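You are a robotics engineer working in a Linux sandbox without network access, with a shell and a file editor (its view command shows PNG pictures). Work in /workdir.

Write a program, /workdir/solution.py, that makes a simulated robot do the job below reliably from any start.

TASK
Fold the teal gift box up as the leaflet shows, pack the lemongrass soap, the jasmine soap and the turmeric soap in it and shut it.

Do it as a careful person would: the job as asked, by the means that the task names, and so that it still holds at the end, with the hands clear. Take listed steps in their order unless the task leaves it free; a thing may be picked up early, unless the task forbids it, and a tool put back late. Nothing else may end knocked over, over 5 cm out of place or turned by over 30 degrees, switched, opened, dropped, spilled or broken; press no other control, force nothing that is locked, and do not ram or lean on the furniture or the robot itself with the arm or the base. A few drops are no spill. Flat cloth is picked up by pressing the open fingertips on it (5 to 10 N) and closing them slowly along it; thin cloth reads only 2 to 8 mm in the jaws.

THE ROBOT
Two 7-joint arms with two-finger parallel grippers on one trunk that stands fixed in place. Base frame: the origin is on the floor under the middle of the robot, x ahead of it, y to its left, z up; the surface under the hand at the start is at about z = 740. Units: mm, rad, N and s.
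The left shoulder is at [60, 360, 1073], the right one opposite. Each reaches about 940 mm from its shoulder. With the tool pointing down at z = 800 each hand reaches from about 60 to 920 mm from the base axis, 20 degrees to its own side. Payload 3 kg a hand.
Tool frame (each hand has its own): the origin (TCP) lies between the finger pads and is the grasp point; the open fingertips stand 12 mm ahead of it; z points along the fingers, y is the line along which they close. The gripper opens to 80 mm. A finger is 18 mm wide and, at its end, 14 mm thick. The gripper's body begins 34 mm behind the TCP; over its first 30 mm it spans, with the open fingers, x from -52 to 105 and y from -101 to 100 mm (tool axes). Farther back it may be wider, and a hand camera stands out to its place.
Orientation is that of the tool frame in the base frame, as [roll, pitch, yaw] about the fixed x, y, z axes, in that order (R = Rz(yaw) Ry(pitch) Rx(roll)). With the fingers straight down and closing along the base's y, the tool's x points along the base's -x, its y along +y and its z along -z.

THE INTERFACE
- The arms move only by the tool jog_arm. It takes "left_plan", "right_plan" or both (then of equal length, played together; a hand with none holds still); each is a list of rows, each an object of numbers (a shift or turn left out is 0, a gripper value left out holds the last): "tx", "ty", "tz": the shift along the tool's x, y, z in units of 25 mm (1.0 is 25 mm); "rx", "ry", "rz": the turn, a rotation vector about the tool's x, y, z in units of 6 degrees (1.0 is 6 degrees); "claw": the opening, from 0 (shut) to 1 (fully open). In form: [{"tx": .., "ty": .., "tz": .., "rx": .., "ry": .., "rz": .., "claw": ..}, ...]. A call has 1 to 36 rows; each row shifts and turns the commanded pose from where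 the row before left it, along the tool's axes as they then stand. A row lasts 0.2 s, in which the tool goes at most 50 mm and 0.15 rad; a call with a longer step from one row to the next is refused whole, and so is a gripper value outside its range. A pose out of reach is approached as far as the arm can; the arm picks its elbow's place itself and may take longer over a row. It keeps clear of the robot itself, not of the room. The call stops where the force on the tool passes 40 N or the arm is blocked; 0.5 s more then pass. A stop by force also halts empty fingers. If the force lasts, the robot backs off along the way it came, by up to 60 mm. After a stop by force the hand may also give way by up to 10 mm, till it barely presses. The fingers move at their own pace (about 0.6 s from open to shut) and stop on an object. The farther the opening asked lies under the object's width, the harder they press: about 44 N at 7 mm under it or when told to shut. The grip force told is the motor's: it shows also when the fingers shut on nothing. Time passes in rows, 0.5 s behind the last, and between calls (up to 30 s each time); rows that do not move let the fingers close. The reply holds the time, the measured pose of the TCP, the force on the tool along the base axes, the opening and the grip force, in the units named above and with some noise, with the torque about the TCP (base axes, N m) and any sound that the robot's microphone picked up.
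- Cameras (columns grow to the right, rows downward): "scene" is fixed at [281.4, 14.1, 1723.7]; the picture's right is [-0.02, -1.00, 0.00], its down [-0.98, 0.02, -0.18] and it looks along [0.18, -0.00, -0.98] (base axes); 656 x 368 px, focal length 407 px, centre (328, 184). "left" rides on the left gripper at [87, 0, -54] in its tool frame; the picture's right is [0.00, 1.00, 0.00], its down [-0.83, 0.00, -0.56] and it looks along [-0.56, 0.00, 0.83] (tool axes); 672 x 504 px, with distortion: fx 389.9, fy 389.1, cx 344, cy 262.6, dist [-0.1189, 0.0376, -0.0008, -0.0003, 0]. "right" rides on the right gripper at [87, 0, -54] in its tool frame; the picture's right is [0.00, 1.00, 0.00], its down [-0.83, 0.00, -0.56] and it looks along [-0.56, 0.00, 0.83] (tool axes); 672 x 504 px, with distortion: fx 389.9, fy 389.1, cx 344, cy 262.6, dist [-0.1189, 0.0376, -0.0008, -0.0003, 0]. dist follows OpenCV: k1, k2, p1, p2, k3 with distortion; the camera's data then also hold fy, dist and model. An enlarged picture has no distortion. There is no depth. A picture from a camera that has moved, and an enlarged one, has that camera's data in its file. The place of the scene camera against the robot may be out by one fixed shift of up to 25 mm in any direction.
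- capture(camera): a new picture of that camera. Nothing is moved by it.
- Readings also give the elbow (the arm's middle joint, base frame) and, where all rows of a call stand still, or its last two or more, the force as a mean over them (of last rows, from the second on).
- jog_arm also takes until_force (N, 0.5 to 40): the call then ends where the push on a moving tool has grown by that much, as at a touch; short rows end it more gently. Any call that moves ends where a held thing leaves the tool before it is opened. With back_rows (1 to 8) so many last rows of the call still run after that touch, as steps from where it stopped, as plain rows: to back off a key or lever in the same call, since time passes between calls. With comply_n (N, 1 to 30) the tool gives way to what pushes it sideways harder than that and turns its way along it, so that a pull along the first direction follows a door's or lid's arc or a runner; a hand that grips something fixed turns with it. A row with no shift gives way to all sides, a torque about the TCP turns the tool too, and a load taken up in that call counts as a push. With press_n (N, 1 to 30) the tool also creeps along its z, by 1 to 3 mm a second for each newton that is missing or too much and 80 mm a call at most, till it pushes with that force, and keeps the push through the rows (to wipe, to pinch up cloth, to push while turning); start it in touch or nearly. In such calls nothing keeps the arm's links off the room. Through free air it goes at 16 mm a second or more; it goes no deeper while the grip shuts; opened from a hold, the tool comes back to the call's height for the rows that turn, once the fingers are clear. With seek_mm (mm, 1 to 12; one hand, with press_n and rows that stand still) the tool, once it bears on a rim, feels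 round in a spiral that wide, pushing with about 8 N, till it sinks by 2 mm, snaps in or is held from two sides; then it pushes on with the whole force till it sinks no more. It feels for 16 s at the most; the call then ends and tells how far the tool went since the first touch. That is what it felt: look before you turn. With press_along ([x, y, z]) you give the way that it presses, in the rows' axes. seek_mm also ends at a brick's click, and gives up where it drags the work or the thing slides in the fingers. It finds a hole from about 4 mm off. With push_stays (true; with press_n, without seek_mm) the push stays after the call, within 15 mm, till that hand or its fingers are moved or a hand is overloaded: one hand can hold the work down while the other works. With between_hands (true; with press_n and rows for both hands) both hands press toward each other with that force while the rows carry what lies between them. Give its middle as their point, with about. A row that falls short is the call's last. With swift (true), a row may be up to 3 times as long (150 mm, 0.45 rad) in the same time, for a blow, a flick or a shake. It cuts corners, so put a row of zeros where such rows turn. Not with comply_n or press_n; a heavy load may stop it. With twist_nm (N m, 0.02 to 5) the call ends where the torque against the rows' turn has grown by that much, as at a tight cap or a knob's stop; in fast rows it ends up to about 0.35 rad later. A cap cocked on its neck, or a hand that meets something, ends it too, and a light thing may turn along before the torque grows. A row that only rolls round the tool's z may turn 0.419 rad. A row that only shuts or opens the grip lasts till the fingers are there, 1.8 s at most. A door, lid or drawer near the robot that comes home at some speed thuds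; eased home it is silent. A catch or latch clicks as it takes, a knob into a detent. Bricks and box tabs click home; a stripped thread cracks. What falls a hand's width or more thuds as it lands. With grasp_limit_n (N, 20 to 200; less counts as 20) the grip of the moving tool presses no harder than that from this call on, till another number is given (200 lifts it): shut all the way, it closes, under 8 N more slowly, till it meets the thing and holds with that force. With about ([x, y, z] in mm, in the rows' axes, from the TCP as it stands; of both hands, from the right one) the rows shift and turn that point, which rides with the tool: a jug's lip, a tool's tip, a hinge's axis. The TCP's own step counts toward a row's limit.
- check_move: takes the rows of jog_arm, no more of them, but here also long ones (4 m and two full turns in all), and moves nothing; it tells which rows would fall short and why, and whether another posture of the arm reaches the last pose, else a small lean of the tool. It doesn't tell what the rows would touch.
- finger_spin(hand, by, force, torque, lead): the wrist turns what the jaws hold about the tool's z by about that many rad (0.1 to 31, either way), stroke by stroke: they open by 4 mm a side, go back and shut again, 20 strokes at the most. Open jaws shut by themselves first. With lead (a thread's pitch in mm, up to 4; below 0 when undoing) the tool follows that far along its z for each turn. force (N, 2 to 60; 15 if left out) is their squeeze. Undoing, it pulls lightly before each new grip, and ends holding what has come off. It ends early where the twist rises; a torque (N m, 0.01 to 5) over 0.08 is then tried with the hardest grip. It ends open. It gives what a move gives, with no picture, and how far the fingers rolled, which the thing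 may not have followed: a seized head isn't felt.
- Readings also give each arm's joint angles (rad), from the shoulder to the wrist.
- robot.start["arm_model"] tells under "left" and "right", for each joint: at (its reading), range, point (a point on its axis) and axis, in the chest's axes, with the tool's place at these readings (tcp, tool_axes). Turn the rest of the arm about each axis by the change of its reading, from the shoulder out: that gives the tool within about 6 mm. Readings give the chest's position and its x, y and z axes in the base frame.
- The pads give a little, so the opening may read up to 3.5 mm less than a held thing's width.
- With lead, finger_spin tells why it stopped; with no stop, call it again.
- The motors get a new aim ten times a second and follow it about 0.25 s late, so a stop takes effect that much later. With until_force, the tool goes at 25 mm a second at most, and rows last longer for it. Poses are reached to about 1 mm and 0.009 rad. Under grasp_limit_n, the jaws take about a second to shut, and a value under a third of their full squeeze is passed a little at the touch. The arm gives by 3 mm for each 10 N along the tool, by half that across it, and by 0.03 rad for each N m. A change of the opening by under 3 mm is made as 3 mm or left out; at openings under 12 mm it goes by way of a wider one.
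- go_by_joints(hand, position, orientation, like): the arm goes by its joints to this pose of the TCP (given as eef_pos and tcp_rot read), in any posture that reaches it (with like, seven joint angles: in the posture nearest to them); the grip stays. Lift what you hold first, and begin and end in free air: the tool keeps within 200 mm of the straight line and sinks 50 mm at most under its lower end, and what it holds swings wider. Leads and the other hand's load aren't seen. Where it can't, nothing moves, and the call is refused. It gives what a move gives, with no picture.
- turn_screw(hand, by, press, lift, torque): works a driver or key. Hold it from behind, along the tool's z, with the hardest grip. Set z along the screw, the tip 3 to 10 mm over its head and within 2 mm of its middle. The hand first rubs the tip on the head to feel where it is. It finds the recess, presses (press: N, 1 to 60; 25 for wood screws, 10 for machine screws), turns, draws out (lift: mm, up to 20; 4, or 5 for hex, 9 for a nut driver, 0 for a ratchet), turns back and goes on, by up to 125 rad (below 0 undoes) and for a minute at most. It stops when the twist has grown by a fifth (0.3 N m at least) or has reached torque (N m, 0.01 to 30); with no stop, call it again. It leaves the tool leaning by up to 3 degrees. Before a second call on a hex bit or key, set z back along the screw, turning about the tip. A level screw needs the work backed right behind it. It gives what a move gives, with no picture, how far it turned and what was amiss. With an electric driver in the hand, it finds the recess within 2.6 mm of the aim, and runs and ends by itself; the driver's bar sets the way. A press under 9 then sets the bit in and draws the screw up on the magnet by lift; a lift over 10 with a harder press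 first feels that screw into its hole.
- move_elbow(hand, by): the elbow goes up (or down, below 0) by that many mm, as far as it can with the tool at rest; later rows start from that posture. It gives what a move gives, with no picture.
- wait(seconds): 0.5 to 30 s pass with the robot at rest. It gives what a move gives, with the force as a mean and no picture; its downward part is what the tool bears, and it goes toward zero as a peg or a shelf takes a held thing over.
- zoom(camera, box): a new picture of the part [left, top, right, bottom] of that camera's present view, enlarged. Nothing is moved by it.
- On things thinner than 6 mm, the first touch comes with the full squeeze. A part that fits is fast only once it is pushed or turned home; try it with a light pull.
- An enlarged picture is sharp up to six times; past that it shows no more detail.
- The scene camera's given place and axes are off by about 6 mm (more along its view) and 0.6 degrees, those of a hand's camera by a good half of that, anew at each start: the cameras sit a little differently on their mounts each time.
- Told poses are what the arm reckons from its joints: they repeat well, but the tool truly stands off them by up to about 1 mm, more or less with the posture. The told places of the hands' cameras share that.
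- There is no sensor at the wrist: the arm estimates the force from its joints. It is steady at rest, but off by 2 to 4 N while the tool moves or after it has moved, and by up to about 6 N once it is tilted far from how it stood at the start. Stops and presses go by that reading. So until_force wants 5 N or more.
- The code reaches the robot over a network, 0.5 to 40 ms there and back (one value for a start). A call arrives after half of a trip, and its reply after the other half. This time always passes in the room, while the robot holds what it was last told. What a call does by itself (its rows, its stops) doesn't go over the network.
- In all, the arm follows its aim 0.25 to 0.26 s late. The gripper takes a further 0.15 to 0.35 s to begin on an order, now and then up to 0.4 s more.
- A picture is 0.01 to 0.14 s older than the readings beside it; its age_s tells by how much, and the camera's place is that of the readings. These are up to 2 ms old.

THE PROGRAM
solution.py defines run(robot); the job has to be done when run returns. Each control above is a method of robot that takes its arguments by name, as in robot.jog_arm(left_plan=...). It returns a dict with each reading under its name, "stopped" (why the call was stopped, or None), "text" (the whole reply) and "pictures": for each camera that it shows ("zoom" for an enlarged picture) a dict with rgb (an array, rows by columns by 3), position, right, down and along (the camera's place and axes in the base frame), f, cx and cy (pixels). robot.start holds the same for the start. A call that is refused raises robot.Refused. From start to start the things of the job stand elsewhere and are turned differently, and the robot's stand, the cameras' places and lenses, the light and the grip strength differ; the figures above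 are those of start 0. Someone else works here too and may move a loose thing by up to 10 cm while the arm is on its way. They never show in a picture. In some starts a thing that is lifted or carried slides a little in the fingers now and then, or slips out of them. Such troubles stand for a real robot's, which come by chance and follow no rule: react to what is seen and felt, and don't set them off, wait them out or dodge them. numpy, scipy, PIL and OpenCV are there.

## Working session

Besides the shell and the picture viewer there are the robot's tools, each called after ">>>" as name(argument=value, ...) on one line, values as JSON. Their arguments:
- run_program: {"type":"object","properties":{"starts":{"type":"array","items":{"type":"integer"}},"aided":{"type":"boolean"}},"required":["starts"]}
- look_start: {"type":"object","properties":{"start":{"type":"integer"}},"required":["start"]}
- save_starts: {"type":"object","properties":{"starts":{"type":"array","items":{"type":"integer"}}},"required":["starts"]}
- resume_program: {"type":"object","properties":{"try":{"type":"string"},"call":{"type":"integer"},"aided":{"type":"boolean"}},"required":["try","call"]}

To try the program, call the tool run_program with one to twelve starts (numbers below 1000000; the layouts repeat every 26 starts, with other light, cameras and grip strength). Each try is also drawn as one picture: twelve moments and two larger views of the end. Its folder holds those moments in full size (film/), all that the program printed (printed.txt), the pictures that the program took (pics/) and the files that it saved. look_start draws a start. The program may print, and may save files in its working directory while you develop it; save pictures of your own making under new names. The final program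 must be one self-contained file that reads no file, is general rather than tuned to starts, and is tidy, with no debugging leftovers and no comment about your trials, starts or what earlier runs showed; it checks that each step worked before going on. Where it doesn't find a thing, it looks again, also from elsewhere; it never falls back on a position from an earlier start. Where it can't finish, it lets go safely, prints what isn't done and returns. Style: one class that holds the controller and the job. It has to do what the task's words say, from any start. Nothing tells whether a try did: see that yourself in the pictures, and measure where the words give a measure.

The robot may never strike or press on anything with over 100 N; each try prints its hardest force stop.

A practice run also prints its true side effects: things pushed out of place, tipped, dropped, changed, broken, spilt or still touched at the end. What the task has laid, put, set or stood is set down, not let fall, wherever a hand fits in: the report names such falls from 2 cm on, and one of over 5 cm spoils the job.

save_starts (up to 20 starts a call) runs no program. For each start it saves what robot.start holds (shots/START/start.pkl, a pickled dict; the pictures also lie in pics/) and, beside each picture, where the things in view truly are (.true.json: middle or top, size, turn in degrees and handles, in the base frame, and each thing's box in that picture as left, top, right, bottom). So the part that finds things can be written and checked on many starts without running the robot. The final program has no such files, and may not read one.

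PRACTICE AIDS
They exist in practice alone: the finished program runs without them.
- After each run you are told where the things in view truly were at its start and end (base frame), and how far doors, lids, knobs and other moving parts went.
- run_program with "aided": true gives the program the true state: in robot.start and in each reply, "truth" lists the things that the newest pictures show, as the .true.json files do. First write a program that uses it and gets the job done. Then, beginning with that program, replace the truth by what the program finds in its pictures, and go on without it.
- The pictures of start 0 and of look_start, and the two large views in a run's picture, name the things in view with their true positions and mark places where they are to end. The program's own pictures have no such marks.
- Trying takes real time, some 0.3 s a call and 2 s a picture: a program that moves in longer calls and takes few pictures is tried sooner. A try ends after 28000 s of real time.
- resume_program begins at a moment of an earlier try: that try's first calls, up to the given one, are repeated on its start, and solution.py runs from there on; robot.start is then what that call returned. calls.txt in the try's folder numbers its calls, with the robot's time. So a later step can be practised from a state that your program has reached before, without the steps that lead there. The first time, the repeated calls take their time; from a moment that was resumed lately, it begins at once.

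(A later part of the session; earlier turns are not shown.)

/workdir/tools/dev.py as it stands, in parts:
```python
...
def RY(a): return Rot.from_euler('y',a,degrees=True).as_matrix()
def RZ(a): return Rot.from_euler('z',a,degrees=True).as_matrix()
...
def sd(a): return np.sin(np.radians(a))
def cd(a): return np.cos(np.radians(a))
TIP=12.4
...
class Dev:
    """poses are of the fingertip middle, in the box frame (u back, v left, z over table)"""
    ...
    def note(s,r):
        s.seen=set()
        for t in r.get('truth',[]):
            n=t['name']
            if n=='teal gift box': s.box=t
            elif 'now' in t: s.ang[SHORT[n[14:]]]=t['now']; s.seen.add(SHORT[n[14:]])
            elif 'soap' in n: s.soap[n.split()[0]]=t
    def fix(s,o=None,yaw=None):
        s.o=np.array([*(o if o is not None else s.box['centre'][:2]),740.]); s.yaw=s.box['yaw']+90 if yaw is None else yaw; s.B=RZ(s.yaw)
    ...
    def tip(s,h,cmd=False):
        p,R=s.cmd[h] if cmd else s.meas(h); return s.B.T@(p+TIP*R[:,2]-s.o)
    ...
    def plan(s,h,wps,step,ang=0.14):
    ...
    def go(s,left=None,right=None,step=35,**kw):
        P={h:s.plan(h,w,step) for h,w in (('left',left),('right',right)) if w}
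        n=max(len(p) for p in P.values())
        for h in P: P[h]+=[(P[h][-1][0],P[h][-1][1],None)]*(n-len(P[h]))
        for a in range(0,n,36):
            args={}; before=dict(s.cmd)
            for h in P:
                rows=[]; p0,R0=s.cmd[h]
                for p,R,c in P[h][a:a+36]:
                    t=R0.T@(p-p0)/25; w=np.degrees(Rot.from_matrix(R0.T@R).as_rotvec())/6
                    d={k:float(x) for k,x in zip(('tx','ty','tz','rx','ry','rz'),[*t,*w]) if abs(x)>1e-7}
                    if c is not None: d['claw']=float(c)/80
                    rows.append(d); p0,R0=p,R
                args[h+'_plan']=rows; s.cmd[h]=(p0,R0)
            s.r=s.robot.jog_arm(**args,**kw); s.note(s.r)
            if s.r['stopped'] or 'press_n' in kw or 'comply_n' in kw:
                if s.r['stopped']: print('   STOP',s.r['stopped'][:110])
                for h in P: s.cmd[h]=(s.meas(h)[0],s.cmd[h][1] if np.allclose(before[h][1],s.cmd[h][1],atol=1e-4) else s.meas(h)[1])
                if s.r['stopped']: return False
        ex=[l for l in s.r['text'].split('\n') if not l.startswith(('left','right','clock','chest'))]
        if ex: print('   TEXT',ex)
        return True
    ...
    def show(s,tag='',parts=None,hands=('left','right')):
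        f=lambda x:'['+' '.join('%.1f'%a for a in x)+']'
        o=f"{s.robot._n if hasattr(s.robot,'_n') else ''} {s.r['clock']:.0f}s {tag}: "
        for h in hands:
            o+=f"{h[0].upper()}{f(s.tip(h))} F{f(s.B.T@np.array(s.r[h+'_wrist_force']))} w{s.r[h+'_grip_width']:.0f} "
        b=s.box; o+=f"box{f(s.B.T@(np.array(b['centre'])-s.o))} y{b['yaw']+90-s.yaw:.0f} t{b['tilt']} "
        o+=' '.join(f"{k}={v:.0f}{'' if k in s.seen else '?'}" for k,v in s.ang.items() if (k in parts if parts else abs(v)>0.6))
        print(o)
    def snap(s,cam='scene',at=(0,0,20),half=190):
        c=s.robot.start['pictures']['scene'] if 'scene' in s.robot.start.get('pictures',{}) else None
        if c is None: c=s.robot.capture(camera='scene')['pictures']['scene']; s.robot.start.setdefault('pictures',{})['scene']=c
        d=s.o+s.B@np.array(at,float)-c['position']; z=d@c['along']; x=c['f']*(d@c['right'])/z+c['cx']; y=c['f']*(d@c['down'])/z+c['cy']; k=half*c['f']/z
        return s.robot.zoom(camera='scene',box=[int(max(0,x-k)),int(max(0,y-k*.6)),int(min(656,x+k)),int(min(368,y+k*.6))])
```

View /workdir/v/m.png

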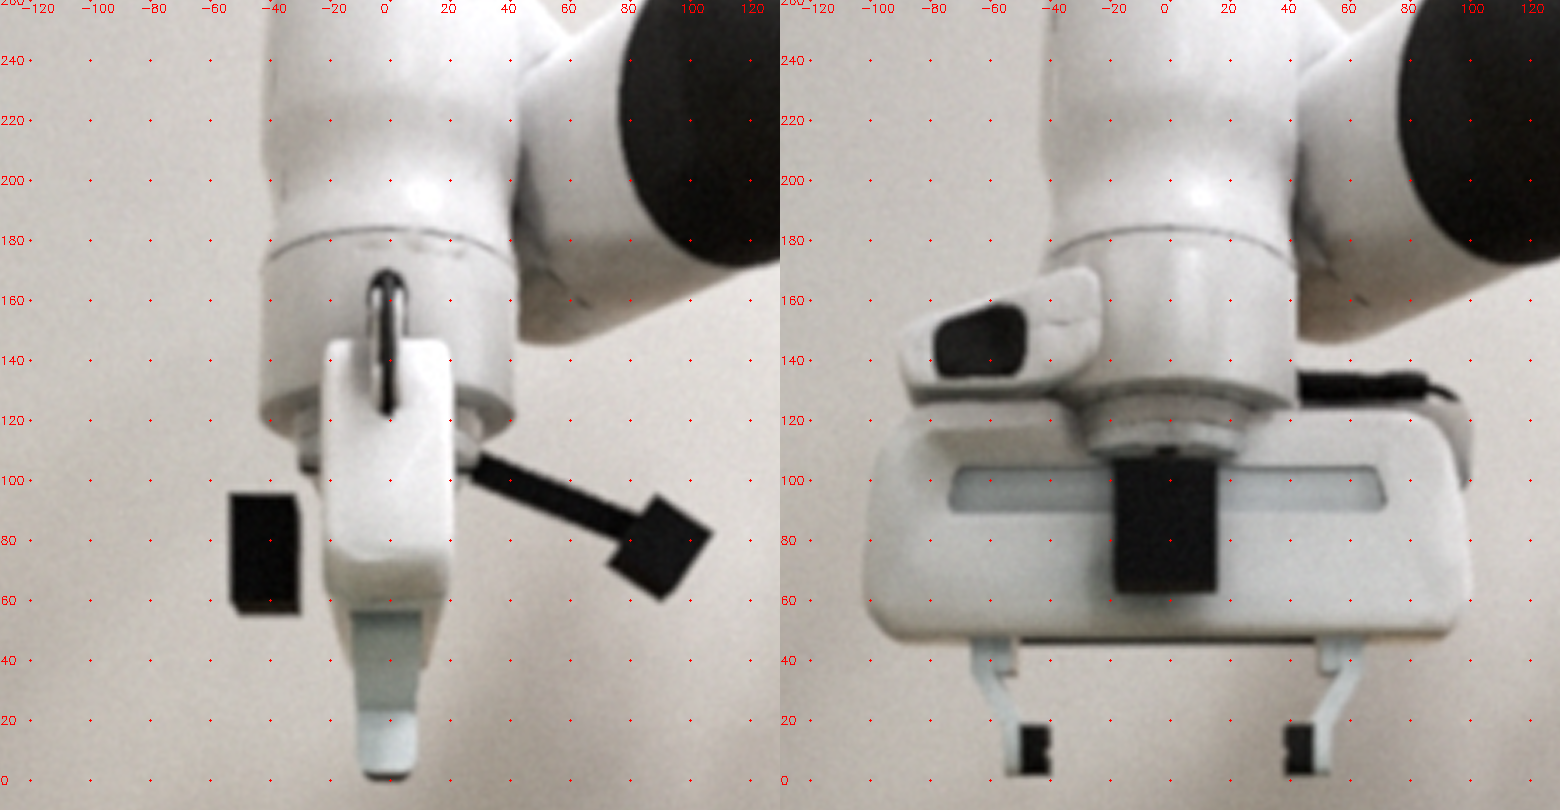

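```bash
cd /workdir; cat >> tools/dev.py <<'E'

# hand model: boxes (lo,hi) in a frame at the fingertip middle, x,y tool axes, h = -z
def hand_boxes(w):
    g=w/2
    B=[('body',(-19,-101,46),(19,101,112)),('flange',(-32,-32,98),(32,32,115)),('bump',(-53,-17,55),(-30,17,92)),
       ('cam',(74,-15,62),(106,15,94)),('stalk',(30,-5,80),(78,5,108)),('l7',(-40,-40,112),(40,40,260)),('l7b',(-25,-90,122),(25,0,170))]
    for sg in (1,-1):
        a,b=sorted((sg*g,sg*(g+13.5))); B.append(('tip',(-8.8,a,0),(8.8,b,18)))
        a,b=sorted((sg*(g+6),sg*(g+19))); B.append(('fin',(-10,a,19),(10,b,28)))
        a,b=sorted((sg*(g+10),sg*(g+25))); B.append(('fin',(-11,a,28),(11,b,46)))
    return B
def box_pts(lo,hi,st=8):
    ax=[np.linspace(l,h,max(2,int(np.ceil((h-l)/st))+1)) for l,h in zip(lo,hi)]
    G=np.stack(np.meshgrid(*ax,indexing='ij'),-1).reshape(-1,3)
    k=((G==np.array(lo))|(G==np.array(hi))).sum(1)>=2
    return G[k]
_c={}
def hand_pts(w):
    w=round(w)
    if w not in _c:
        B=hand_boxes(w); P=[box_pts(l,h) for n,l,h in B]
        _c[w]=(np.vstack(P)*[1,1,-1],np.concatenate([[n]*len(p) for (n,_,_),p in zip(B,P)]),B)
    return _c[w]
def hand_gap(a,b):
    best=(1e9,'')
    for (p,R,w),(q,S,x) in ((a,b),(b,a)):
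        P,N,_=hand_pts(w); L=((P@R.T+p-q)@S)*[1,1,-1]
        for n,lo,hi in hand_pts(x)[2]:
            e=np.maximum(np.array(lo)-L,L-np.array(hi)); dd=np.linalg.norm(np.maximum(e,0),axis=1)+np.minimum(e.max(1),0); i=dd.argmin()
            if dd[i]<best[0]: best=(dd[i],N[i]+'/'+n)
    return best
def floor_gap(a):
    p,R,w=a; P,N,_=hand_pts(w); z=(P@R.T+p)[:,2]; z=np.where(N=='tip',1e9,z); return z.min(),N[z.argmin()]
_go=Dev.go
def go(s,left=None,right=None,step=35,**kw):
    P={h:s.plan(h,w,step) if w else [(*s.cmd[h],None)] for h,w in (('left',left),('right',right))}
    w={h:s.r[h+'_grip_width'] for h in P}; worst=(1e9,''); fl=(1e9,'')
    for i in range(max(map(len,P.values()))):
        S=[]
        for h in P:
            p,R,c=P[h][min(i,len(P[h])-1)]
            if c is not None: w[h]=c
            S.append((p+TIP*R[:,2]-[0,0,740],R,w[h])); fl=min(fl,floor_gap(S[-1]))
        if np.linalg.norm(S[0][0]-S[1][0])<330: worst=min(worst,hand_gap(*S))
    if worst[0]<8 or fl[0]<3: print('   CLEARANCE hands %.0f %s floor %.0f %s'%(*worst,*fl))
    if worst[0]<0 or fl[0]<-4: raise SystemExit('collision')
    return _go(s,left,right,step,**kw)
Dev.go=go
def ori(az,tilt=0,lean=None):
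    """camera side towards azimuth az (deg from +u towards +v); the wrist leans by tilt towards azimuth lean (default az)"""
    lean=az if lean is None else lean
    return RZ(lean)@RY(tilt)@RZ(az-lean+180)@D
E
sed -i "s/('left','right','clock','chest')/('left','right','clock','chest','stops so')/" tools/dev.py
cat > solution.py <<'E'
import sys; sys.path.insert(0,'/workdir/tools')
from dev import *
def run(robot):
    d=Dev(robot); d.fix((400,65.2),9.7)
    RL=ori(90,28)
    d.go(left=[((0,10,80),RL,0)],right=[((0,-160,80),D,0)])
    d.go(left=[((0,0,11),RL)],right=[((0,-160,8),D)])
    d.go(left=[{},{},{}],press_n=25,press_along=list(RL.T@[0,0,-1.]),push_stays=True); d.show('hold')
    H=('right',)
    for name,R0,w,off in (('A',D,0,13.5),('B',ori(-90),0,8.8),('B2',ori(-90),60,8.8)):
        d.go(right=[((0,-160,12),d.ori('right'))])
        d.go(right=[((0,-160,12),R0,w),{},{},{}])
        d.go(right=[((0,-141-off,0.3),R0),{}],step=4); z=0.3
        d.go(right=[((0,-128-off,z),R0)],step=2,until_force=5); d.show(name+' edge',hands=H)
        v=d.tip('right')[1]
        for a in (0,5,10,15,20,25):
            d.go(right=[((0,v+1.5+39*(1-cd(a)),z+39*sd(a)),R0),{}],step=3); d.show('arc%d'%a,hands=H)
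        p=d.tip('right',True)
        d.go(right=[((0,p[1]-15,p[2]),R0),((0,-160,30),R0),{}]); d.show('back')
        if name!='B2':
            d.go(right=[((0,-138,30),R0),((0,-138,3),R0),{},((0,-138,30),R0)],step=8); d.show('flat',hands=())
E
```

```text
(no output)
```

>>> run_program(starts=[0], aided=true)

```text
start 0: the program ran to its end; ended at 52 s after 38 calls; force stops 1, the hardest at 40 N; side effects: none; picture: runs/008_start0/film.png
truly, at the start (base frame, mm): teal gift box middle [400.0, 65.0, 741.0], turned -80.0 degrees; lemongrass soap middle [513.0, 276.0, 752.0], turned 161.0 degrees; teal gift box inside top [401.0, 66.0, 743.0], turned -80.0 degrees; jasmine soap middle [374.0, 290.0, 752.0], turned -78.0 degrees; turmeric soap middle [471.0, -196.0, 752.0], turned 174.0 degrees; teal gift box right side middle [419.0, -49.0, 741.0], turned to 0.0 degrees (shut 90.0, open 0.0); teal gift box right front ear middle [338.0, -63.0, 741.0], turned to 0.0 degrees (shut 90.0, open 0.0); teal gift box right back ear middle [498.0, -36.0, 741.0], turned to 0.0 degrees (shut 90.0, open 0.0); teal gift box front wall middle [319.0, 52.0, 741.0], turned to -0.0 degrees (shut 90.0, open 0.0); teal gift box back wall middle [480.0, 79.0, 741.0], turned to -0.0 degrees (shut 90.0, open 0.0); teal gift box wall top middle [297.0, 48.0, 741.0], turned to -0.0 degrees (shut 90.0, open 0.0); teal gift box left lid wing middle [540.0, 197.0, 741.0], turned to 0.0 degrees (shut 90.0, open 0.0); teal gift box inner wall middle [275.0, 44.0, 741.0], turned to 0.0 degrees (shut 90.0, open 0.0); teal gift box right lid wing middle [575.0, -13.0, 741.0], turned to 0.0 degrees (shut 90.0, open 0.0); teal gift box left back ear middle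 [460.0, 193.0, 741.0], turned to 0.0 degrees (shut 90.0, open 0.0); teal gift box lid middle [555.0, 91.0, 741.0], turned to -0.0 degrees (shut 90.0, open 0.0)
truly, at the end (base frame, mm): teal gift box middle [400.0, 75.0, 742.0], turned -81.0 degrees; lemongrass soap middle [513.0, 276.0, 752.0], turned 161.0 degrees; teal gift box inside top [402.0, 75.0, 743.0], turned -81.0 degrees; turmeric soap middle [471.0, -196.0, 752.0], turned 174.0 degrees; teal gift box right side middle [418.0, -40.0, 742.0], turned to 0.0 degrees (shut 90.0, open 0.0); teal gift box front wall middle [320.0, 62.0, 742.0], turned to 0.0 degrees (shut 90.0, open 0.0); teal gift box back wall middle [480.0, 87.0, 742.0], turned to -0.0 degrees (shut 90.0, open 0.0); teal gift box wall top middle [297.0, 58.0, 742.0], turned to -0.0 degrees (shut 90.0, open 0.0); teal gift box right back ear middle [498.0, -27.0, 742.0], turned to 0.0 degrees (shut 90.0, open 0.0); teal gift box right front ear middle [337.0, -53.0, 742.0], turned to 0.0 degrees (shut 90.0, open 0.0); teal gift box left side middle [382.0, 189.0, 742.0], turned to 0.0 degrees (shut 90.0, open 0.0); teal gift box inner wall middle [275.0, 55.0, 742.0], turned to -0.0 degrees (shut 90.0, open 0.0); teal gift box left front ear middle [300.0, 176.0, 742.0], turned to 0.0 degrees (shut 90.0, open 0.0); teal gift box left back ear middle [461.0, 202.0, 742.0], turned to 0.0 degrees (shut 90.0, open 0.0); teal gift box lid middle [555.0, 99.0, 741.0], turned to 0.0 degrees (shut 90.0, open 0.0); teal gift box right lid wing middle [574.0, -5.0, 742.0], turned to 0.0 degrees (shut 90.0, open 0.0)
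truly, parts that move: teal gift box right side turns from 90 (shut) to 0 (open) degrees: 0 at the start, 0 to 0 on the way, 0 at the end; teal gift box right front ear turns from 90 (shut) to 0 (open) degrees: 0 at the start, 0 to 0 on the way, 0 at the end; teal gift box right back ear turns from 90 (shut) to 0 (open) degrees: 0 at the start, 0 to 0 on the way, 0 at the end; teal gift box front wall turns from 90 (shut) to 0 (open) degrees: -0 at the start, -0 to -0 on the way, 0 at the end; teal gift box back wall turns from 90 (shut) to 0 (open) degrees: -0 at the start, -0 to -0 on the way, -0 at the end; teal gift box wall top turns from 90 (shut) to 0 (open) degrees: -0 at the start, -0 to -0 on the way, -0 at the end; teal gift box left lid wing turns from 90 (shut) to 0 (open) degrees: 0 at the start, 0 to 0 on the way, 0 at the end; teal gift box inner wall turns from 90 (shut) to 0 (open) degrees: 0 at the start, 0 to 0 on the way, -0 at the end
   STOP stopped in row 2 (left hand): the force on the tool passed its limit at 40 N (the readings are from after the 
4 5s hold: L[-0.5 0.6 7.0] F[1.2 0.6 3.3] w10 R[0.1 -159.9 7.7] F[0.8 -2.3 0.6] w0 box[-0.0 -0.2 2.0] y0 t0 
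8 10s A edge: R[-0.3 -141.0 0.2] F[-1.4 -3.0 1.2] w0 box[0.3 7.9 2.0] y-1 t0 
9 11s arc0: R[0.0 -139.0 -0.1] F[-1.1 -2.3 0.5] w0 box[0.7 9.8 2.0] y-1 t0 
10 12s arc5: R[-0.1 -139.2 4.0] F[-0.8 -2.0 0.4] w0 box[0.7 9.8 2.0] y-1 t0 
11 14s arc10: R[0.2 -138.1 6.8] F[-0.2 -2.0 -0.2] w0 box[0.7 9.8 2.0] y-1 t0 
12 15s arc15: R[0.3 -138.2 10.5] F[0.2 -1.4 -0.1] w0 box[0.7 9.8 2.0] y-1 t0 
13 16s arc20: R[0.3 -136.7 13.0] F[0.3 -1.8 0.1] w0 box[0.7 9.8 2.0] y-1 t0 
14 17s arc25: R[-0.1 -135.2 17.0] F[0.1 -1.8 0.4] w0 box[0.7 9.8 2.0] y-1 t0 
15 18s back: L[-0.4 0.5 7.0] F[1.4 0.6 2.7] w0 R[0.1 -159.9 30.0] F[-0.2 0.1 0.4] w0 box[1.7 9.7 2.0] y-1 t0 
16 21s flat: box[1.7 9.7 1.0] y-1 t0 
   STOP stopped in row 3 (right hand): the force on the tool changed by as much as was asked; the commanded pose now l
20 28s B edge: R[0.0 -146.2 0.2] F[0.0 -1.5 0.3] w0 box[1.7 9.7 2.0] y-1 t0 
21 29s arc0: R[0.2 -145.4 0.2] F[0.3 -1.4 0.5] w0 box[1.7 9.7 2.0] y-1 t0 
22 30s arc5: R[0.3 -144.9 3.6] F[0.5 -1.1 0.3] w0 box[1.7 9.7 2.0] y-1 t0 
23 31s arc10: R[-0.2 -145.0 7.1] F[0.8 -0.8 0.6] w0 box[1.7 9.7 2.0] y-1 t0 
24 32s arc15: R[0.2 -143.5 10.3] F[1.3 -0.8 0.6] w0 box[1.7 9.7 2.0] y-1 t0 
25 33s arc20: R[-0.0 -142.4 13.5] F[1.4 -0.3 0.2] w0 box[1.7 9.7 2.0] y-1 t0 
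26 34s arc25: R[-0.0 -141.0 17.4] F[1.6 -0.4 -0.2] w0 box[1.7 9.7 2.0] y-1 t0 
27 36s back: L[-0.5 0.5 7.1] F[1.5 0.4 2.9] w0 R[-0.0 -160.2 30.2] F[1.4 -0.3 -0.4] w0 box[1.7 9.7 2.0] y-1 t0 
28 39s flat: box[1.7 9.7 2.0] y-1 t0 
32 45s B2 edge: R[-0.6 -136.9 0.3] F[-0.1 -0.5 1.2] w60 box[1.7 9.7 2.0] y-1 t0 
33 46s arc0: R[-0.1 -135.1 0.1] F[-0.1 -0.7 1.2] w60 box[1.7 9.7 2.0] y-1 t0 
34 47s arc5: R[-0.0 -135.2 4.0] F[-0.3 -0.5 0.4] w60 box[1.7 9.7 2.0] y-1 t0 
35 48s arc10: R[-0.4 -135.0 7.4] F[-0.1 -0.4 0.6] w60 box[1.7 9.7 2.0] y-1 t0 
36 49s arc15: R[-0.0 -134.1 11.0] F[-0.1 0.0 0.3] w60 box[1.7 9.7 2.0] y-1 t0 
37 50s arc20: R[-0.0 -132.9 13.6] F[0.4 -0.4 0.3] w60 box[1.7 9.7 2.0] y-1 t0 
38 51s arc25: R[0.3 -131.4 17.1] F[0.4 -0.6 1.0] w60 box[1.7 9.7 2.0] y-1 t0 
39 52s back: L[-0.4 0.5 7.0] F[1.3 0.6 2.9] w0 R[0.3 -159.7 30.1] F[0.9 0.1 1.0] w60 box[1.7 9.7 2.0] y-1 t0
```

```bash
cd /workdir; head -14 $(ls -d runs/* | tail -1)/printed.txt
```

```text
   STOP stopped in row 2 (left hand): the force on the tool passed its limit at 40 N (the readings are from after the 
4 5s hold: L[-0.5 0.6 7.0] F[1.2 0.6 3.3] w10 R[0.1 -159.9 7.7] F[0.8 -2.3 0.6] w0 box[-0.0 -0.2 2.0] y0 t0 
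8 10s A edge: R[-0.3 -141.0 0.2] F[-1.4 -3.0 1.2] w0 box[0.3 7.9 2.0] y-1 t0 
9 11s arc0: R[0.0 -139.0 -0.1] F[-1.1 -2.3 0.5] w0 box[0.7 9.8 2.0] y-1 t0 
10 12s arc5: R[-0.1 -139.2 4.0] F[-0.8 -2.0 0.4] w0 box[0.7 9.8 2.0] y-1 t0 
11 14s arc10: R[0.2 -138.1 6.8] F[-0.2 -2.0 -0.2] w0 box[0.7 9.8 2.0] y-1 t0 
12 15s arc15: R[0.3 -138.2 10.5] F[0.2 -1.4 -0.1] w0 box[0.7 9.8 2.0] y-1 t0 
13 16s arc20: R[0.3 -136.7 13.0] F[0.3 -1.8 0.1] w0 box[0.7 9.8 2.0] y-1 t0 
14 17s arc25: R[-0.1 -135.2 17.0] F[0.1 -1.8 0.4] w0 box[0.7 9.8 2.0] y-1 t0 
15 18s back: L[-0.4 0.5 7.0] F[1.4 0.6 2.7] w0 R[0.1 -159.9 30.0] F[-0.2 0.1 0.4] w0 box[1.7 9.7 2.0] y-1 t0 
16 21s flat: box[1.7 9.7 1.0] y-1 t0 
   STOP stopped in row 3 (right hand): the force on the tool changed by as much as was asked; the commanded pose now l
20 28s B edge: R[0.0 -146.2 0.2] F[0.0 -1.5 0.3] w0 box[1.7 9.7 2.0] y-1 t0 
21 29s arc0: R[0.2 -145.4 0.2] F[0.3 -1.4 0.5] w0 box[1.7 9.7 2.0] y-1 t0 
```

```bash
cd /workdir; cat > solution.py <<'E'
import sys; sys.path.insert(0,'/workdir/tools')
from dev import *
def run(robot):
    d=Dev(robot); d.fix((400,65.2),9.7)
    RL=ori(90,28)
    d.go(left=[((0,10,80),RL,0)],right=[((0,-160,80),D,0)])
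    d.go(left=[((0,0,11),RL)],right=[((0,-160,8),D)])
    d.go(left=[((0,0,7),RL),(np.array([0,0,7])+7*RL[:,2],RL),{},{}],step=3); d.show('hold')
    H=('right',)
    for name,R0,w,off in (('A',D,0,13.5),('B',ori(-90),0,8.8),('B2',ori(-90),60,8.8)):
        d.go(right=[((0,-160,12),d.ori('right'))])
        d.go(right=[((0,-160,12),R0,w),{},{},{}])
        z=0.6
        d.go(right=[((0,-141-off,z),R0),{}],step=4)
        d.go(right=[((0,-128-off,z),R0)],step=2,until_force=6); d.show(name+' edge',hands=H)
        v=d.tip('right')[1]
        for a in (0,5,10,15,20,25):
            d.go(right=[((0,v+1.5+39*(1-cd(a)),z+39*sd(a)),R0),{}],step=3); d.show('arc%d'%a,hands=H)
        p=d.tip('right',True)
        d.go(right=[((0,p[1]-15,p[2]),R0),((0,-160,30),R0),{}]); d.show('back')
        if name!='B2':
            d.go(right=[((0,-138,30),R0),((0,-138,3),R0),{},((0,-138,30),R0)],step=8); d.show('flat',hands=())
E
```

```text
(no output)
```

>>> run_program(starts=[0], aided=true)

```text
start 0: the program ran to its end; ended at 54 s after 38 calls; force stops 0; side effects: gift box is still touched; picture: runs/009_start0/film.png
truly, at the start (base frame, mm): teal gift box middle [400.0, 65.0, 741.0], turned -80.0 degrees; lemongrass soap middle [513.0, 276.0, 752.0], turned 161.0 degrees; teal gift box inside top [401.0, 66.0, 743.0], turned -80.0 degrees; jasmine soap middle [374.0, 290.0, 752.0], turned -78.0 degrees; turmeric soap middle [471.0, -196.0, 752.0], turned 174.0 degrees; teal gift box right side middle [419.0, -49.0, 741.0], turned to 0.0 degrees (shut 90.0, open 0.0); teal gift box right front ear middle [338.0, -63.0, 741.0], turned to 0.0 degrees (shut 90.0, open 0.0); teal gift box right back ear middle [498.0, -36.0, 741.0], turned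 to 0.0 degrees (shut 90.0, open 0.0); teal gift box front wall middle [319.0, 52.0, 741.0], turned to -0.0 degrees (shut 90.0, open 0.0); teal gift box back wall middle [480.0, 79.0, 741.0], turned to -0.0 degrees (shut 90.0, open 0.0); teal gift box wall top middle [297.0, 48.0, 741.0], turned to -0.0 degrees (shut 90.0, open 0.0); teal gift box left lid wing middle [540.0, 197.0, 741.0], turned to 0.0 degrees (shut 90.0, open 0.0); teal gift box inner wall middle [275.0, 44.0, 741.0], turned to 0.0 degrees (shut 90.0, open 0.0); teal gift box right lid wing middle [575.0, -13.0, 741.0], turned to 0.0 degrees (shut 90.0, open 0.0); teal gift box left back ear middle [460.0, 193.0, 741.0], turned to 0.0 degrees (shut 90.0, open 0.0); teal gift box lid middle [555.0, 91.0, 741.0], turned to -0.0 degrees (shut 90.0, open 0.0)
truly, at the end (base frame, mm): teal gift box middle [401.0, 73.0, 742.0], turned -81.0 degrees; lemongrass soap middle [513.0, 276.0, 752.0], turned 161.0 degrees; teal gift box inside top [402.0, 74.0, 743.0], turned -81.0 degrees; turmeric soap middle [471.0, -196.0, 752.0], turned 174.0 degrees; teal gift box right side middle [419.0, -41.0, 742.0], turned to 0.0 degrees (shut 90.0, open 0.0); teal gift box front wall middle [320.0, 61.0, 742.0], turned to 0.0 degrees (shut 90.0, open 0.0); teal gift box back wall middle [481.0, 86.0, 742.0], turned to -0.0 degrees (shut 90.0, open 0.0); teal gift box wall top middle [298.0, 57.0, 742.0], turned to -0.0 degrees (shut 90.0, open 0.0); teal gift box right back ear middle [498.0, -28.0, 742.0], turned to 0.0 degrees (shut 90.0, open 0.0); teal gift box right front ear middle [338.0, -54.0, 742.0], turned to 0.1 degrees (shut 90.0, open 0.0); teal gift box left side middle [383.0, 188.0, 742.0],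 turned to 0.2 degrees (shut 90.0, open 0.0); teal gift box inner wall middle [276.0, 54.0, 742.0], turned to -0.0 degrees (shut 90.0, open 0.0); teal gift box left front ear middle [301.0, 175.0, 742.0], turned to 0.0 degrees (shut 90.0, open 0.0); teal gift box left back ear middle [462.0, 200.0, 742.0], turned to 0.0 degrees (shut 90.0, open 0.0); teal gift box lid middle [556.0, 98.0, 742.0], turned to 0.0 degrees (shut 90.0, open 0.0); teal gift box right lid wing middle [575.0, -6.0, 742.0], turned to 0.0 degrees (shut 90.0, open 0.0)
truly, parts that move: teal gift box right side turns from 90 (shut) to 0 (open) degrees: 0 at the start, 0 to 3.4 on the way, 0 at the end; teal gift box right front ear turns from 90 (shut) to 0 (open) degrees: 0 at the start, 0 to 0.1 on the way, 0.1 at the end; teal gift box right back ear turns from 90 (shut) to 0 (open) degrees: 0 at the start, 0 to 0 on the way, 0 at the end; teal gift box front wall turns from 90 (shut) to 0 (open) degrees: -0 at the start, -0 to -0 on the way, 0 at the end; teal gift box back wall turns from 90 (shut) to 0 (open) degrees: -0 at the start, -0 to 0.1 on the way, -0 at the end; teal gift box wall top turns from 90 (shut) to 0 (open) degrees: -0 at the start, -0 to -0 on the way, -0 at the end; teal gift box left lid wing turns from 90 (shut) to 0 (open) degrees: 0 at the start, 0 to 0 on the way, 0 at the end; teal gift box inner wall turns from 90 (shut) to 0 (open) degrees: 0 at the start, 0 to 0 on the way, -0 at the end
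4 6s hold: L[0.3 -1.2 6.6] F[-1.4 6.0 19.8] w0 R[-0.2 -159.8 7.7] F[0.8 -2.5 1.0] w0 box[-0.2 -1.2 1.0] y0 t0 
   STOP stopped in row 5 (right hand): the force on the tool changed by as much as was asked; the commanded pose now l
8 11s A edge: R[-0.1 -149.5 0.8] F[0.1 -2.5 0.5] w0 box[-0.2 -1.2 1.0] y0 t0 
9 12s arc0: R[0.5 -148.4 0.0] F[0.5 -3.4 0.6] w0 box[-0.0 -0.2 1.0] y0 t0 
10 13s arc5: R[0.4 -147.7 3.3] F[0.9 -3.9 -1.0] w0 box[0.1 0.8 2.0] y0 t0 RS=3
11 14s arc10: R[0.4 -147.9 6.5] F[1.3 -2.1 -0.1] w0 box[0.1 0.8 1.0] y0 t0 RS=1
12 15s arc15: R[-0.1 -146.9 10.4] F[1.7 -2.9 0.3] w0 box[0.1 0.8 1.0] y0 t0 RS=1
13 16s arc20: R[0.3 -145.3 13.8] F[1.6 -2.6 0.6] w0 box[0.1 0.8 1.0] y0 t0 RS=1
14 18s arc25: R[0.4 -144.7 16.2] F[1.6 -2.9 0.5] w0 box[0.1 0.8 1.0] y0 t0 RS=1
15 19s back: L[0.2 -1.4 7.1] F[0.7 0.7 3.6] w0 R[0.3 -159.9 29.5] F[0.6 -1.6 1.1] w0 box[1.1 0.6 1.0] y0 t0 RS=1
16 22s flat: box[1.1 0.6 1.0] y0 t0 
   STOP stopped in row 7 (right hand): the force on the tool changed by as much as was asked; the commanded pose now l
20 30s B edge: R[-0.1 -137.9 0.0] F[0.1 0.1 0.5] w0 box[1.1 6.7 2.0] y-1 t0 
21 30s arc0: R[0.1 -137.1 0.1] F[-0.1 -0.2 0.5] w0 box[1.1 6.7 2.0] y-1 t0 
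22 32s arc5: R[-0.2 -137.2 3.8] F[0.3 -0.1 0.2] w0 box[1.1 6.7 2.0] y-1 t0 
23 33s arc10: R[0.2 -136.1 7.0] F[0.3 0.0 0.5] w0 box[1.1 6.7 2.0] y-1 t0 
24 34s arc15: R[0.2 -136.0 10.5] F[1.0 0.1 0.2] w0 box[1.1 6.7 2.0] y-1 t0 
25 35s arc20: R[0.4 -134.9 14.5] F[1.3 -0.0 -0.2] w0 box[1.1 6.7 2.0] y-1 t0 
26 36s arc25: R[0.5 -133.1 17.0] F[1.6 0.6 -0.8] w0 box[1.1 6.7 2.0] y-1 t0 
27 37s back: L[0.2 -1.1 7.1] F[1.3 0.2 1.9] w0 R[-0.4 -160.3 30.0] F[1.4 -0.6 -0.6] w0 box[1.1 6.7 2.0] y-1 t0 
28 40s flat: box[2.1 6.5 2.0] y-1 t0 
32 46s B2 edge: R[0.4 -137.4 0.2] F[0.9 -2.2 -0.4] w60 box[2.1 6.5 2.0] y-1 t0 
33 47s arc0: R[0.5 -136.3 0.3] F[0.9 -2.2 -0.2] w60 box[2.3 7.5 2.0] y-1 t0 
34 48s arc5: R[0.4 -136.4 3.9] F[1.0 -2.1 -0.2] w60 box[2.3 7.5 2.0] y-1 t0 
35 49s arc10: R[0.5 -135.6 7.4] F[1.0 -1.1 -0.4] w60 box[2.3 7.5 2.0] y-1 t0 
36 50s arc15: R[0.6 -134.8 11.0] F[0.8 -1.8 -0.1] w60 box[2.3 7.5 2.0] y-1 t0 
37 52s arc20: R[0.5 -134.3 14.4] F[1.3 -1.2 0.5] w60 box[2.3 7.5 1.0] y-1 t0 
38 53s arc25: R[0.3 -132.9 17.2] F[0.9 -1.0 0.6] w60 box[2.3 7.5 2.0] y-1 t0 
39 54s back: L[0.2 -1.1 7.1] F[1.3 0.1 2.0] w0 R[-0.3 -160.6 30.2] F[1.1 -0.3 1.4] w60 box[2.3 7.5 2.0] y-1 t0
```

```bash
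cd /workdir; cat > solution.py <<'E'
import sys; sys.path.insert(0,'/workdir/tools')
from dev import *
def run(robot):
    d=Dev(robot); d.fix((400,65.2),9.7)
    RL=ori(90,28)
    d.go(left=[((0,10,80),RL,0)],right=[((0,-160,80),D,0)])
    d.go(left=[((0,0,11),RL)],right=[((0,-160,8),D)])
    d.go(left=[((0,0,7),RL),((0,0,-1),RL),{},{}],step=3); d.show('hold')
    H=('right',)
    for name,R0,w,off in (('A',D,0,13.5),('B',ori(-90),0,8.8),('B2',ori(-90),60,8.8)):
        d.go(right=[((0,-160,12),d.ori('right'))])
        d.go(right=[((0,-160,12),R0,w),{},{},{}])
        z=-0.3
        v=(d.B.T@(np.array(d.box['centre'])-d.o))[1]-135.3-off
        d.go(right=[((0,v-3,z),R0),{}],step=4)
        d.go(right=[((0,v+3,z),R0),{}],step=2); d.show(name+' edge')
        for a in (5,10,15,20,25):
            d.go(right=[((0,v+3+39*(1-cd(a)),z+39*sd(a)),R0),{}],step=3); d.show('arc%d'%a,hands=H)
        p=d.tip('right',True)
        d.go(right=[((0,p[1]-15,p[2]),R0),((0,-160,30),R0),{}]); d.show('back')
        if name!='B2':
            d.go(right=[((0,-138,30),R0),((0,-138,3),R0),{},((0,-138,30),R0)],step=8); d.show('flat',hands=())
E
```

```text
(no output)
```

>>> run_program(starts=[0], aided=true)

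```text
start 0: the program ran to its end; ended at 50 s after 35 calls; force stops 0; side effects: gift box is still touched; picture: runs/010_start0/film.png
truly, at the start (base frame, mm): teal gift box middle [400.0, 65.0, 741.0], turned -80.0 degrees; lemongrass soap middle [513.0, 276.0, 752.0], turned 161.0 degrees; teal gift box inside top [401.0, 66.0, 743.0], turned -80.0 degrees; jasmine soap middle [374.0, 290.0, 752.0], turned -78.0 degrees; turmeric soap middle [471.0, -196.0, 752.0], turned 174.0 degrees; teal gift box right side middle [419.0, -49.0, 741.0], turned to 0.0 degrees (shut 90.0, open 0.0); teal gift box right front ear middle [338.0, -63.0, 741.0], turned to 0.0 degrees (shut 90.0, open 0.0); teal gift box right back ear middle [498.0, -36.0, 741.0], turned to 0.0 degrees (shut 90.0, open 0.0); teal gift box front wall middle [319.0, 52.0, 741.0], turned to -0.0 degrees (shut 90.0, open 0.0); teal gift box back wall middle [480.0, 79.0, 741.0], turned to -0.0 degrees (shut 90.0, open 0.0); teal gift box wall top middle [297.0, 48.0, 741.0], turned to -0.0 degrees (shut 90.0, open 0.0); teal gift box left lid wing middle [540.0, 197.0, 741.0], turned to 0.0 degrees (shut 90.0, open 0.0); teal gift box inner wall middle [275.0, 44.0, 741.0], turned to 0.0 degrees (shut 90.0, open 0.0); teal gift box right lid wing middle [575.0, -13.0, 741.0], turned to 0.0 degrees (shut 90.0, open 0.0); teal gift box left back ear middle [460.0, 193.0, 741.0], turned to 0.0 degrees (shut 90.0, open 0.0); teal gift box lid middle [555.0, 91.0, 741.0], turned to -0.0 degrees (shut 90.0, open 0.0)
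truly, at the end (base frame, mm): teal gift box middle [400.0, 65.0, 741.0], turned -80.0 degrees; lemongrass soap middle [513.0, 276.0, 752.0], turned 161.0 degrees; teal gift box inside top [402.0, 66.0, 743.0], turned -80.0 degrees; turmeric soap middle [471.0, -196.0, 752.0], turned 174.0 degrees; teal gift box right side middle [419.0, -49.0, 745.0], turned to 9.1 degrees (shut 90.0, open 0.0); teal gift box back wall middle [480.0, 79.0, 741.0], turned to 0.0 degrees (shut 90.0, open 0.0); teal gift box front wall middle [320.0, 52.0, 741.0], turned to -0.0 degrees (shut 90.0, open 0.0); teal gift box right back ear middle [499.0, -35.0, 745.0], turned to 0.0 degrees (shut 90.0, open 0.0); teal gift box right front ear middle [338.0, -62.0, 745.0], turned to -0.0 degrees (shut 90.0, open 0.0); teal gift box wall top middle [297.0, 48.0, 742.0], turned to -0.0 degrees (shut 90.0, open 0.0); teal gift box left side middle [381.0, 180.0, 741.0], turned to 0.0 degrees (shut 90.0, open 0.0); teal gift box inner wall middle [275.0, 44.0, 742.0], turned to -0.0 degrees (shut 90.0, open 0.0); teal gift box left back ear middle [460.0, 193.0, 741.0], turned to 0.0 degrees (shut 90.0, open 0.0); teal gift box left front ear middle [300.0, 166.0, 742.0], turned to -0.0 degrees (shut 90.0, open 0.0); teal gift box lid middle [555.0, 92.0, 742.0], turned to -0.0 degrees (shut 90.0, open 0.0); teal gift box right lid wing middle [575.0, -13.0, 742.0], turned to -0.0 degrees (shut 90.0, open 0.0)
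truly, parts that move: teal gift box right side turns from 90 (shut) to 0 (open) degrees: 0 at the start, 0 to 28.3 on the way, 9.1 at the end; teal gift box right front ear turns from 90 (shut) to 0 (open) degrees: 0 at the start, 0 to 0 on the way, -0 at the end; teal gift box right back ear turns from 90 (shut) to 0 (open) degrees: 0 at the start, 0 to 0 on the way, 0 at the end; teal gift box front wall turns from 90 (shut) to 0 (open) degrees: -0 at the start, -0 to -0 on the way, -0 at the end; teal gift box back wall turns from 90 (shut) to 0 (open) degrees: -0 at the start, -0 to -0 on the way, 0 at the end; teal gift box wall top turns from 90 (shut) to 0 (open) degrees: -0 at the start, -0 to -0 on the way, -0 at the end; teal gift box left lid wing turns from 90 (shut) to 0 (open) degrees: 0 at the start, 0 to 0 on the way, 0 at the end; teal gift box inner wall turns from 90 (shut) to 0 (open) degrees: 0 at the start, 0 to 0 on the way, -0 at the end
4 6s hold: L[0.0 0.4 6.7] F[-2.2 2.3 25.8] w0 R[-0.5 -159.8 8.1] F[1.0 -2.4 1.1] w0 box[-0.0 -0.2 1.0] y0 t0 
8 11s A edge: L[0.0 0.4 6.7] F[-2.0 2.6 25.6] w0 R[-0.5 -148.1 -0.1] F[-0.7 -9.1 4.8] w0 box[-0.0 -0.2 1.0] y0 t0 
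9 12s arc5: R[-0.5 -148.1 2.2] F[1.0 -6.8 -0.5] w0 box[-0.0 -0.2 1.0] y0 t0 RS=3
10 13s arc10: R[-0.6 -147.5 4.9] F[1.4 -8.4 -1.7] w0 box[-0.0 -0.2 1.0] y0 t0 RS=7
11 14s arc15: R[-0.3 -147.4 7.7] F[2.0 -8.3 -2.9] w0 box[-0.0 -0.2 1.0] y0 t0 RS=11
12 16s arc20: R[-0.4 -146.4 10.8] F[2.0 -8.4 -3.3] w0 box[-0.0 -0.2 1.0] y0 t0 RS=16
13 17s arc25: R[-0.4 -145.5 14.1] F[1.1 -9.3 -2.2] w0 box[-0.0 -0.2 1.0] y0 t0 RS=21
14 18s back: L[0.1 0.5 6.7] F[-1.6 2.4 25.3] w0 R[-0.3 -160.0 29.6] F[0.4 -1.6 0.0] w0 box[-0.0 -0.2 1.0] y0 t0 RS=4
15 21s flat: box[-0.0 -0.2 1.0] y0 t0 RS=4
19 28s B edge: L[0.2 0.3 6.7] F[-1.5 2.4 25.5] w0 R[-0.6 -143.9 0.1] F[-0.3 -8.5 5.4] w0 box[-0.0 -0.2 1.0] y0 t0 RS=4
20 29s arc5: R[-0.6 -143.5 2.1] F[1.6 -6.0 0.5] w0 box[-0.0 -0.2 1.0] y0 t0 RS=7
21 30s arc10: R[-0.4 -142.9 5.1] F[1.0 -6.8 0.5] w0 box[-0.0 -0.2 1.0] y0 t0 RS=11
22 31s arc15: R[-0.5 -142.6 8.6] F[1.1 -6.6 -0.4] w0 box[-0.0 -0.2 1.0] y0 t0 RS=16
23 32s arc20: R[-0.5 -141.6 11.4] F[1.9 -5.8 -1.0] w0 box[-0.0 -0.2 1.0] y0 t0 RS=21
24 34s arc25: R[-0.3 -140.3 14.8] F[1.9 -6.5 -0.9] w0 box[-0.0 -0.2 1.0] y0 t0 RS=26
25 35s back: L[0.3 0.4 6.7] F[-1.4 2.6 25.6] w0 R[-0.3 -160.5 29.3] F[1.7 -0.2 -0.1] w0 box[-0.0 -0.2 1.0] y0 t0 RS=8
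26 38s flat: box[-0.0 -0.2 1.0] y0 t0 RS=6
30 43s B2 edge: L[0.4 0.4 6.7] F[-1.3 2.7 25.8] w0 R[-0.8 -143.9 0.1] F[-0.8 -7.2 4.2] w60 box[-0.0 -0.2 1.0] y0 t0 RS=6
31 44s arc5: R[-1.0 -143.4 1.6] F[-0.4 -6.6 0.5] w60 box[-0.0 -0.2 1.0] y0 t0 RS=9
32 46s arc10: R[-0.8 -142.9 5.1] F[-0.7 -5.7 -1.0] w60 box[-0.0 -0.2 1.0] y0 t0 RS=14
33 47s arc15: R[-0.8 -141.9 8.7] F[1.8 -6.4 -2.0] w60 box[-0.0 -0.2 1.0] y0 t0 RS=20
34 48s arc20: R[-1.0 -141.2 10.8] F[2.2 -6.5 -2.1] w60 box[-0.0 -0.2 1.0] y0 t0 RS=23
35 49s arc25: R[-0.7 -139.6 14.2] F[1.3 -6.8 -1.6] w60 box[-0.0 -0.2 1.0] y0 t0 RS=28
36 50s back: L[0.4 0.5 6.7] F[-1.2 2.3 25.5] w0 R[-0.6 -160.8 29.2] F[1.4 -1.6 -0.3] w60 box[-0.0 -0.2 1.0] y0 t0 RS=9
```

```bash
cd /workdir; cat > solution.py <<'E'
import sys; sys.path.insert(0,'/workdir/tools')
from dev import *
def run(robot):
    d=Dev(robot); d.fix((400,65.2),9.7)
    RL=ori(90,28); R0=ori(-90); off=8.8
    d.go(left=[((0,10,80),RL,0)],right=[((0,-160,80),R0,0)])
    d.go(left=[((0,0,11),RL)],right=[((0,-160,8),R0)])
    d.go(left=[((0,0,7),RL),((0,0,0),RL),{},{}],step=3); d.show('hold')
    H=('right',)
    z=-0.3; v=-135.3-off
    d.go(right=[((0,v-3,z),R0),{},((0,v+3,z),R0),{}],step=4)
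    d.go(right=[((0,v+3+39*(1-cd(a)),z+39*sd(a)),R0) for a in range(5,61,5)],step=5); d.show('arc')
    def at(a,z=26): return ((0,-96.5+(z-1.5)*np.tan(np.radians(a-90))-1.5/sd(a)-off,z),R0)
    d.go(right=[((0,-145,26),R0),{}]); d.show('back',hands=())
    for a in (90,100,110,120,125):
        d.go(right=[at(a),{},{}],step=6); d.show('push%d'%a)
        d.go(right=[((0,-135,26),R0),{},{}],step=10); d.show('back',hands=())
    for i in range(3):
        d.r=robot.wait(seconds=20); d.note(d.r); d.show('wait',hands=())
    robot.capture(camera='right')
    d.snap()
E
```

```text
(no output)
```

>>> run_program(starts=[0], aided=true)

```text
start 0: the program ran to its end; ended at 95 s after 21 calls; force stops 0; side effects: gift box is still touched; picture: runs/011_start0/film.png
truly, at the start (base frame, mm): teal gift box middle [400.0, 65.0, 741.0], turned -80.0 degrees; lemongrass soap middle [513.0, 276.0, 752.0], turned 161.0 degrees; teal gift box inside top [401.0, 66.0, 743.0], turned -80.0 degrees; jasmine soap middle [374.0, 290.0, 752.0], turned -78.0 degrees; turmeric soap middle [471.0, -196.0, 752.0], turned 174.0 degrees; teal gift box right side middle [419.0, -49.0, 741.0], turned to 0.0 degrees (shut 90.0, open 0.0); teal gift box right front ear middle [338.0, -63.0, 741.0], turned to 0.0 degrees (shut 90.0, open 0.0); teal gift box right back ear middle [498.0, -36.0, 741.0], turned to 0.0 degrees (shut 90.0, open 0.0); teal gift box front wall middle [319.0, 52.0, 741.0], turned to -0.0 degrees (shut 90.0, open 0.0); teal gift box back wall middle [480.0, 79.0, 741.0], turned to -0.0 degrees (shut 90.0, open 0.0); teal gift box wall top middle [297.0, 48.0, 741.0], turned to -0.0 degrees (shut 90.0, open 0.0); teal gift box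 left lid wing middle [540.0, 197.0, 741.0], turned to 0.0 degrees (shut 90.0, open 0.0); teal gift box inner wall middle [275.0, 44.0, 741.0], turned to 0.0 degrees (shut 90.0, open 0.0); teal gift box right lid wing middle [575.0, -13.0, 741.0], turned to 0.0 degrees (shut 90.0, open 0.0); teal gift box left back ear middle [460.0, 193.0, 741.0], turned to 0.0 degrees (shut 90.0, open 0.0); teal gift box lid middle [555.0, 91.0, 741.0], turned to -0.0 degrees (shut 90.0, open 0.0)
truly, at the end (base frame, mm): teal gift box middle [400.0, 65.0, 741.0], turned -81.0 degrees; lemongrass soap middle [513.0, 276.0, 752.0], turned 161.0 degrees; teal gift box inside top [402.0, 65.0, 743.0], turned -81.0 degrees; turmeric soap middle [471.0, -196.0, 752.0], turned 174.0 degrees; teal gift box right side middle [420.0, -50.0, 742.0], turned to 1.0 degrees (shut 90.0, open 0.0); teal gift box front wall middle [320.0, 52.0, 741.0], turned to -0.0 degrees (shut 90.0, open 0.0); teal gift box back wall middle [481.0, 78.0, 741.0], turned to 0.0 degrees (shut 90.0, open 0.0); teal gift box right back ear middle [499.0, -36.0, 742.0], turned to 0.0 degrees (shut 90.0, open 0.0); teal gift box right front ear middle [338.0, -63.0, 742.0], turned to 0.0 degrees (shut 90.0, open 0.0); teal gift box wall top middle [298.0, 48.0, 741.0], turned to -0.0 degrees (shut 90.0, open 0.0); teal gift box left side middle [381.0, 180.0, 741.0], turned to 0.0 degrees (shut 90.0, open 0.0); teal gift box inner wall middle [276.0, 44.0, 741.0], turned to -0.0 degrees (shut 90.0, open 0.0); teal gift box left back ear middle [461.0, 192.0, 741.0], turned to 0.0 degrees (shut 90.0, open 0.0); teal gift box left front ear middle [300.0, 166.0, 742.0], turned to -0.0 degrees (shut 90.0, open 0.0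); teal gift box lid middle [556.0, 91.0, 741.0], turned to -0.0 degrees (shut 90.0, open 0.0); teal gift box right lid wing middle [576.0, -13.0, 741.0], turned to 0.0 degrees (shut 90.0, open 0.0)
truly, parts that move: teal gift box right side turns from 90 (shut) to 0 (open) degrees: 0 at the start, 0 to 1 on the way, 1 at the end; teal gift box right front ear turns from 90 (shut) to 0 (open) degrees: 0 at the start, 0 to 0 on the way, 0 at the end; teal gift box right back ear turns from 90 (shut) to 0 (open) degrees: 0 at the start, 0 to 0 on the way, 0 at the end; teal gift box front wall turns from 90 (shut) to 0 (open) degrees: -0 at the start, -0 to -0 on the way, -0 at the end; teal gift box back wall turns from 90 (shut) to 0 (open) degrees: -0 at the start, -0 to -0 on the way, 0 at the end; teal gift box wall top turns from 90 (shut) to 0 (open) degrees: -0 at the start, -0 to -0 on the way, -0 at the end; teal gift box left lid wing turns from 90 (shut) to 0 (open) degrees: 0 at the start, 0 to 0 on the way, 0 at the end; teal gift box inner wall turns from 90 (shut) to 0 (open) degrees: 0 at the start, 0 to 0 on the way, -0 at the end
4 6s hold: L[-0.5 0.6 6.6] F[-2.9 1.8 22.9] w0 R[-0.1 -160.1 8.3] F[0.2 -2.0 1.4] w0 box[-0.0 -0.2 1.0] y0 t0 
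6 11s arc: L[-0.5 0.6 6.6] F[-2.9 1.9 23.0] w0 R[-0.5 -122.0 33.5] F[-0.5 -1.5 -0.6] w0 box[-0.0 -0.2 1.0] y0 t0 RS=1
7 12s back: box[-0.0 -0.2 1.0] y0 t0 RS=1
8 14s push90: L[-0.4 0.6 6.6] F[-2.8 1.8 22.8] w0 R[-0.7 -106.5 26.5] F[1.8 -1.7 -0.8] w0 box[-0.0 -0.2 1.0] y0 t0 RS=1
9 16s back: box[-0.0 -0.2 1.0] y0 t0 RS=1
10 18s push100: L[-0.4 0.6 6.6] F[-2.9 1.8 22.7] w0 R[-1.0 -102.6 26.0] F[0.7 -1.2 0.2] w0 box[-0.0 -0.2 1.0] y0 t0 RS=1
11 20s back: box[-0.0 -0.2 1.0] y0 t0 RS=1
12 22s push110: L[-0.4 0.6 6.6] F[-2.7 1.8 22.8] w0 R[-0.4 -98.2 26.3] F[1.3 -1.5 0.8] w0 box[-0.0 -0.2 1.0] y0 t0 RS=1
13 24s back: box[-0.0 -0.2 1.0] y0 t0 RS=1
14 26s push120: L[-0.3 0.4 6.6] F[-3.0 1.9 22.9] w0 R[-0.4 -92.7 25.9] F[0.3 -1.7 1.1] w0 box[-0.0 -0.2 1.0] y0 t0 RS=1
15 28s back: box[-0.0 -0.2 1.0] y0 t0 RS=1
16 31s push125: L[-0.2 0.4 6.6] F[-3.2 2.2 23.7] w0 R[-0.6 -89.7 26.1] F[0.6 -0.4 1.2] w0 box[-0.0 -0.2 1.0] y0 t0 RS=1
17 33s back: box[-0.0 -0.2 1.0] y0 t0 RS=1
18 54s wait: box[-0.0 -0.2 1.0] y-1 t0 RS=1
19 74s wait: box[-0.0 -0.2 1.0] y-1 t0 RS=1
20 95s wait: box[-0.0 -0.2 1.0] y-1 t0 RS=1
```

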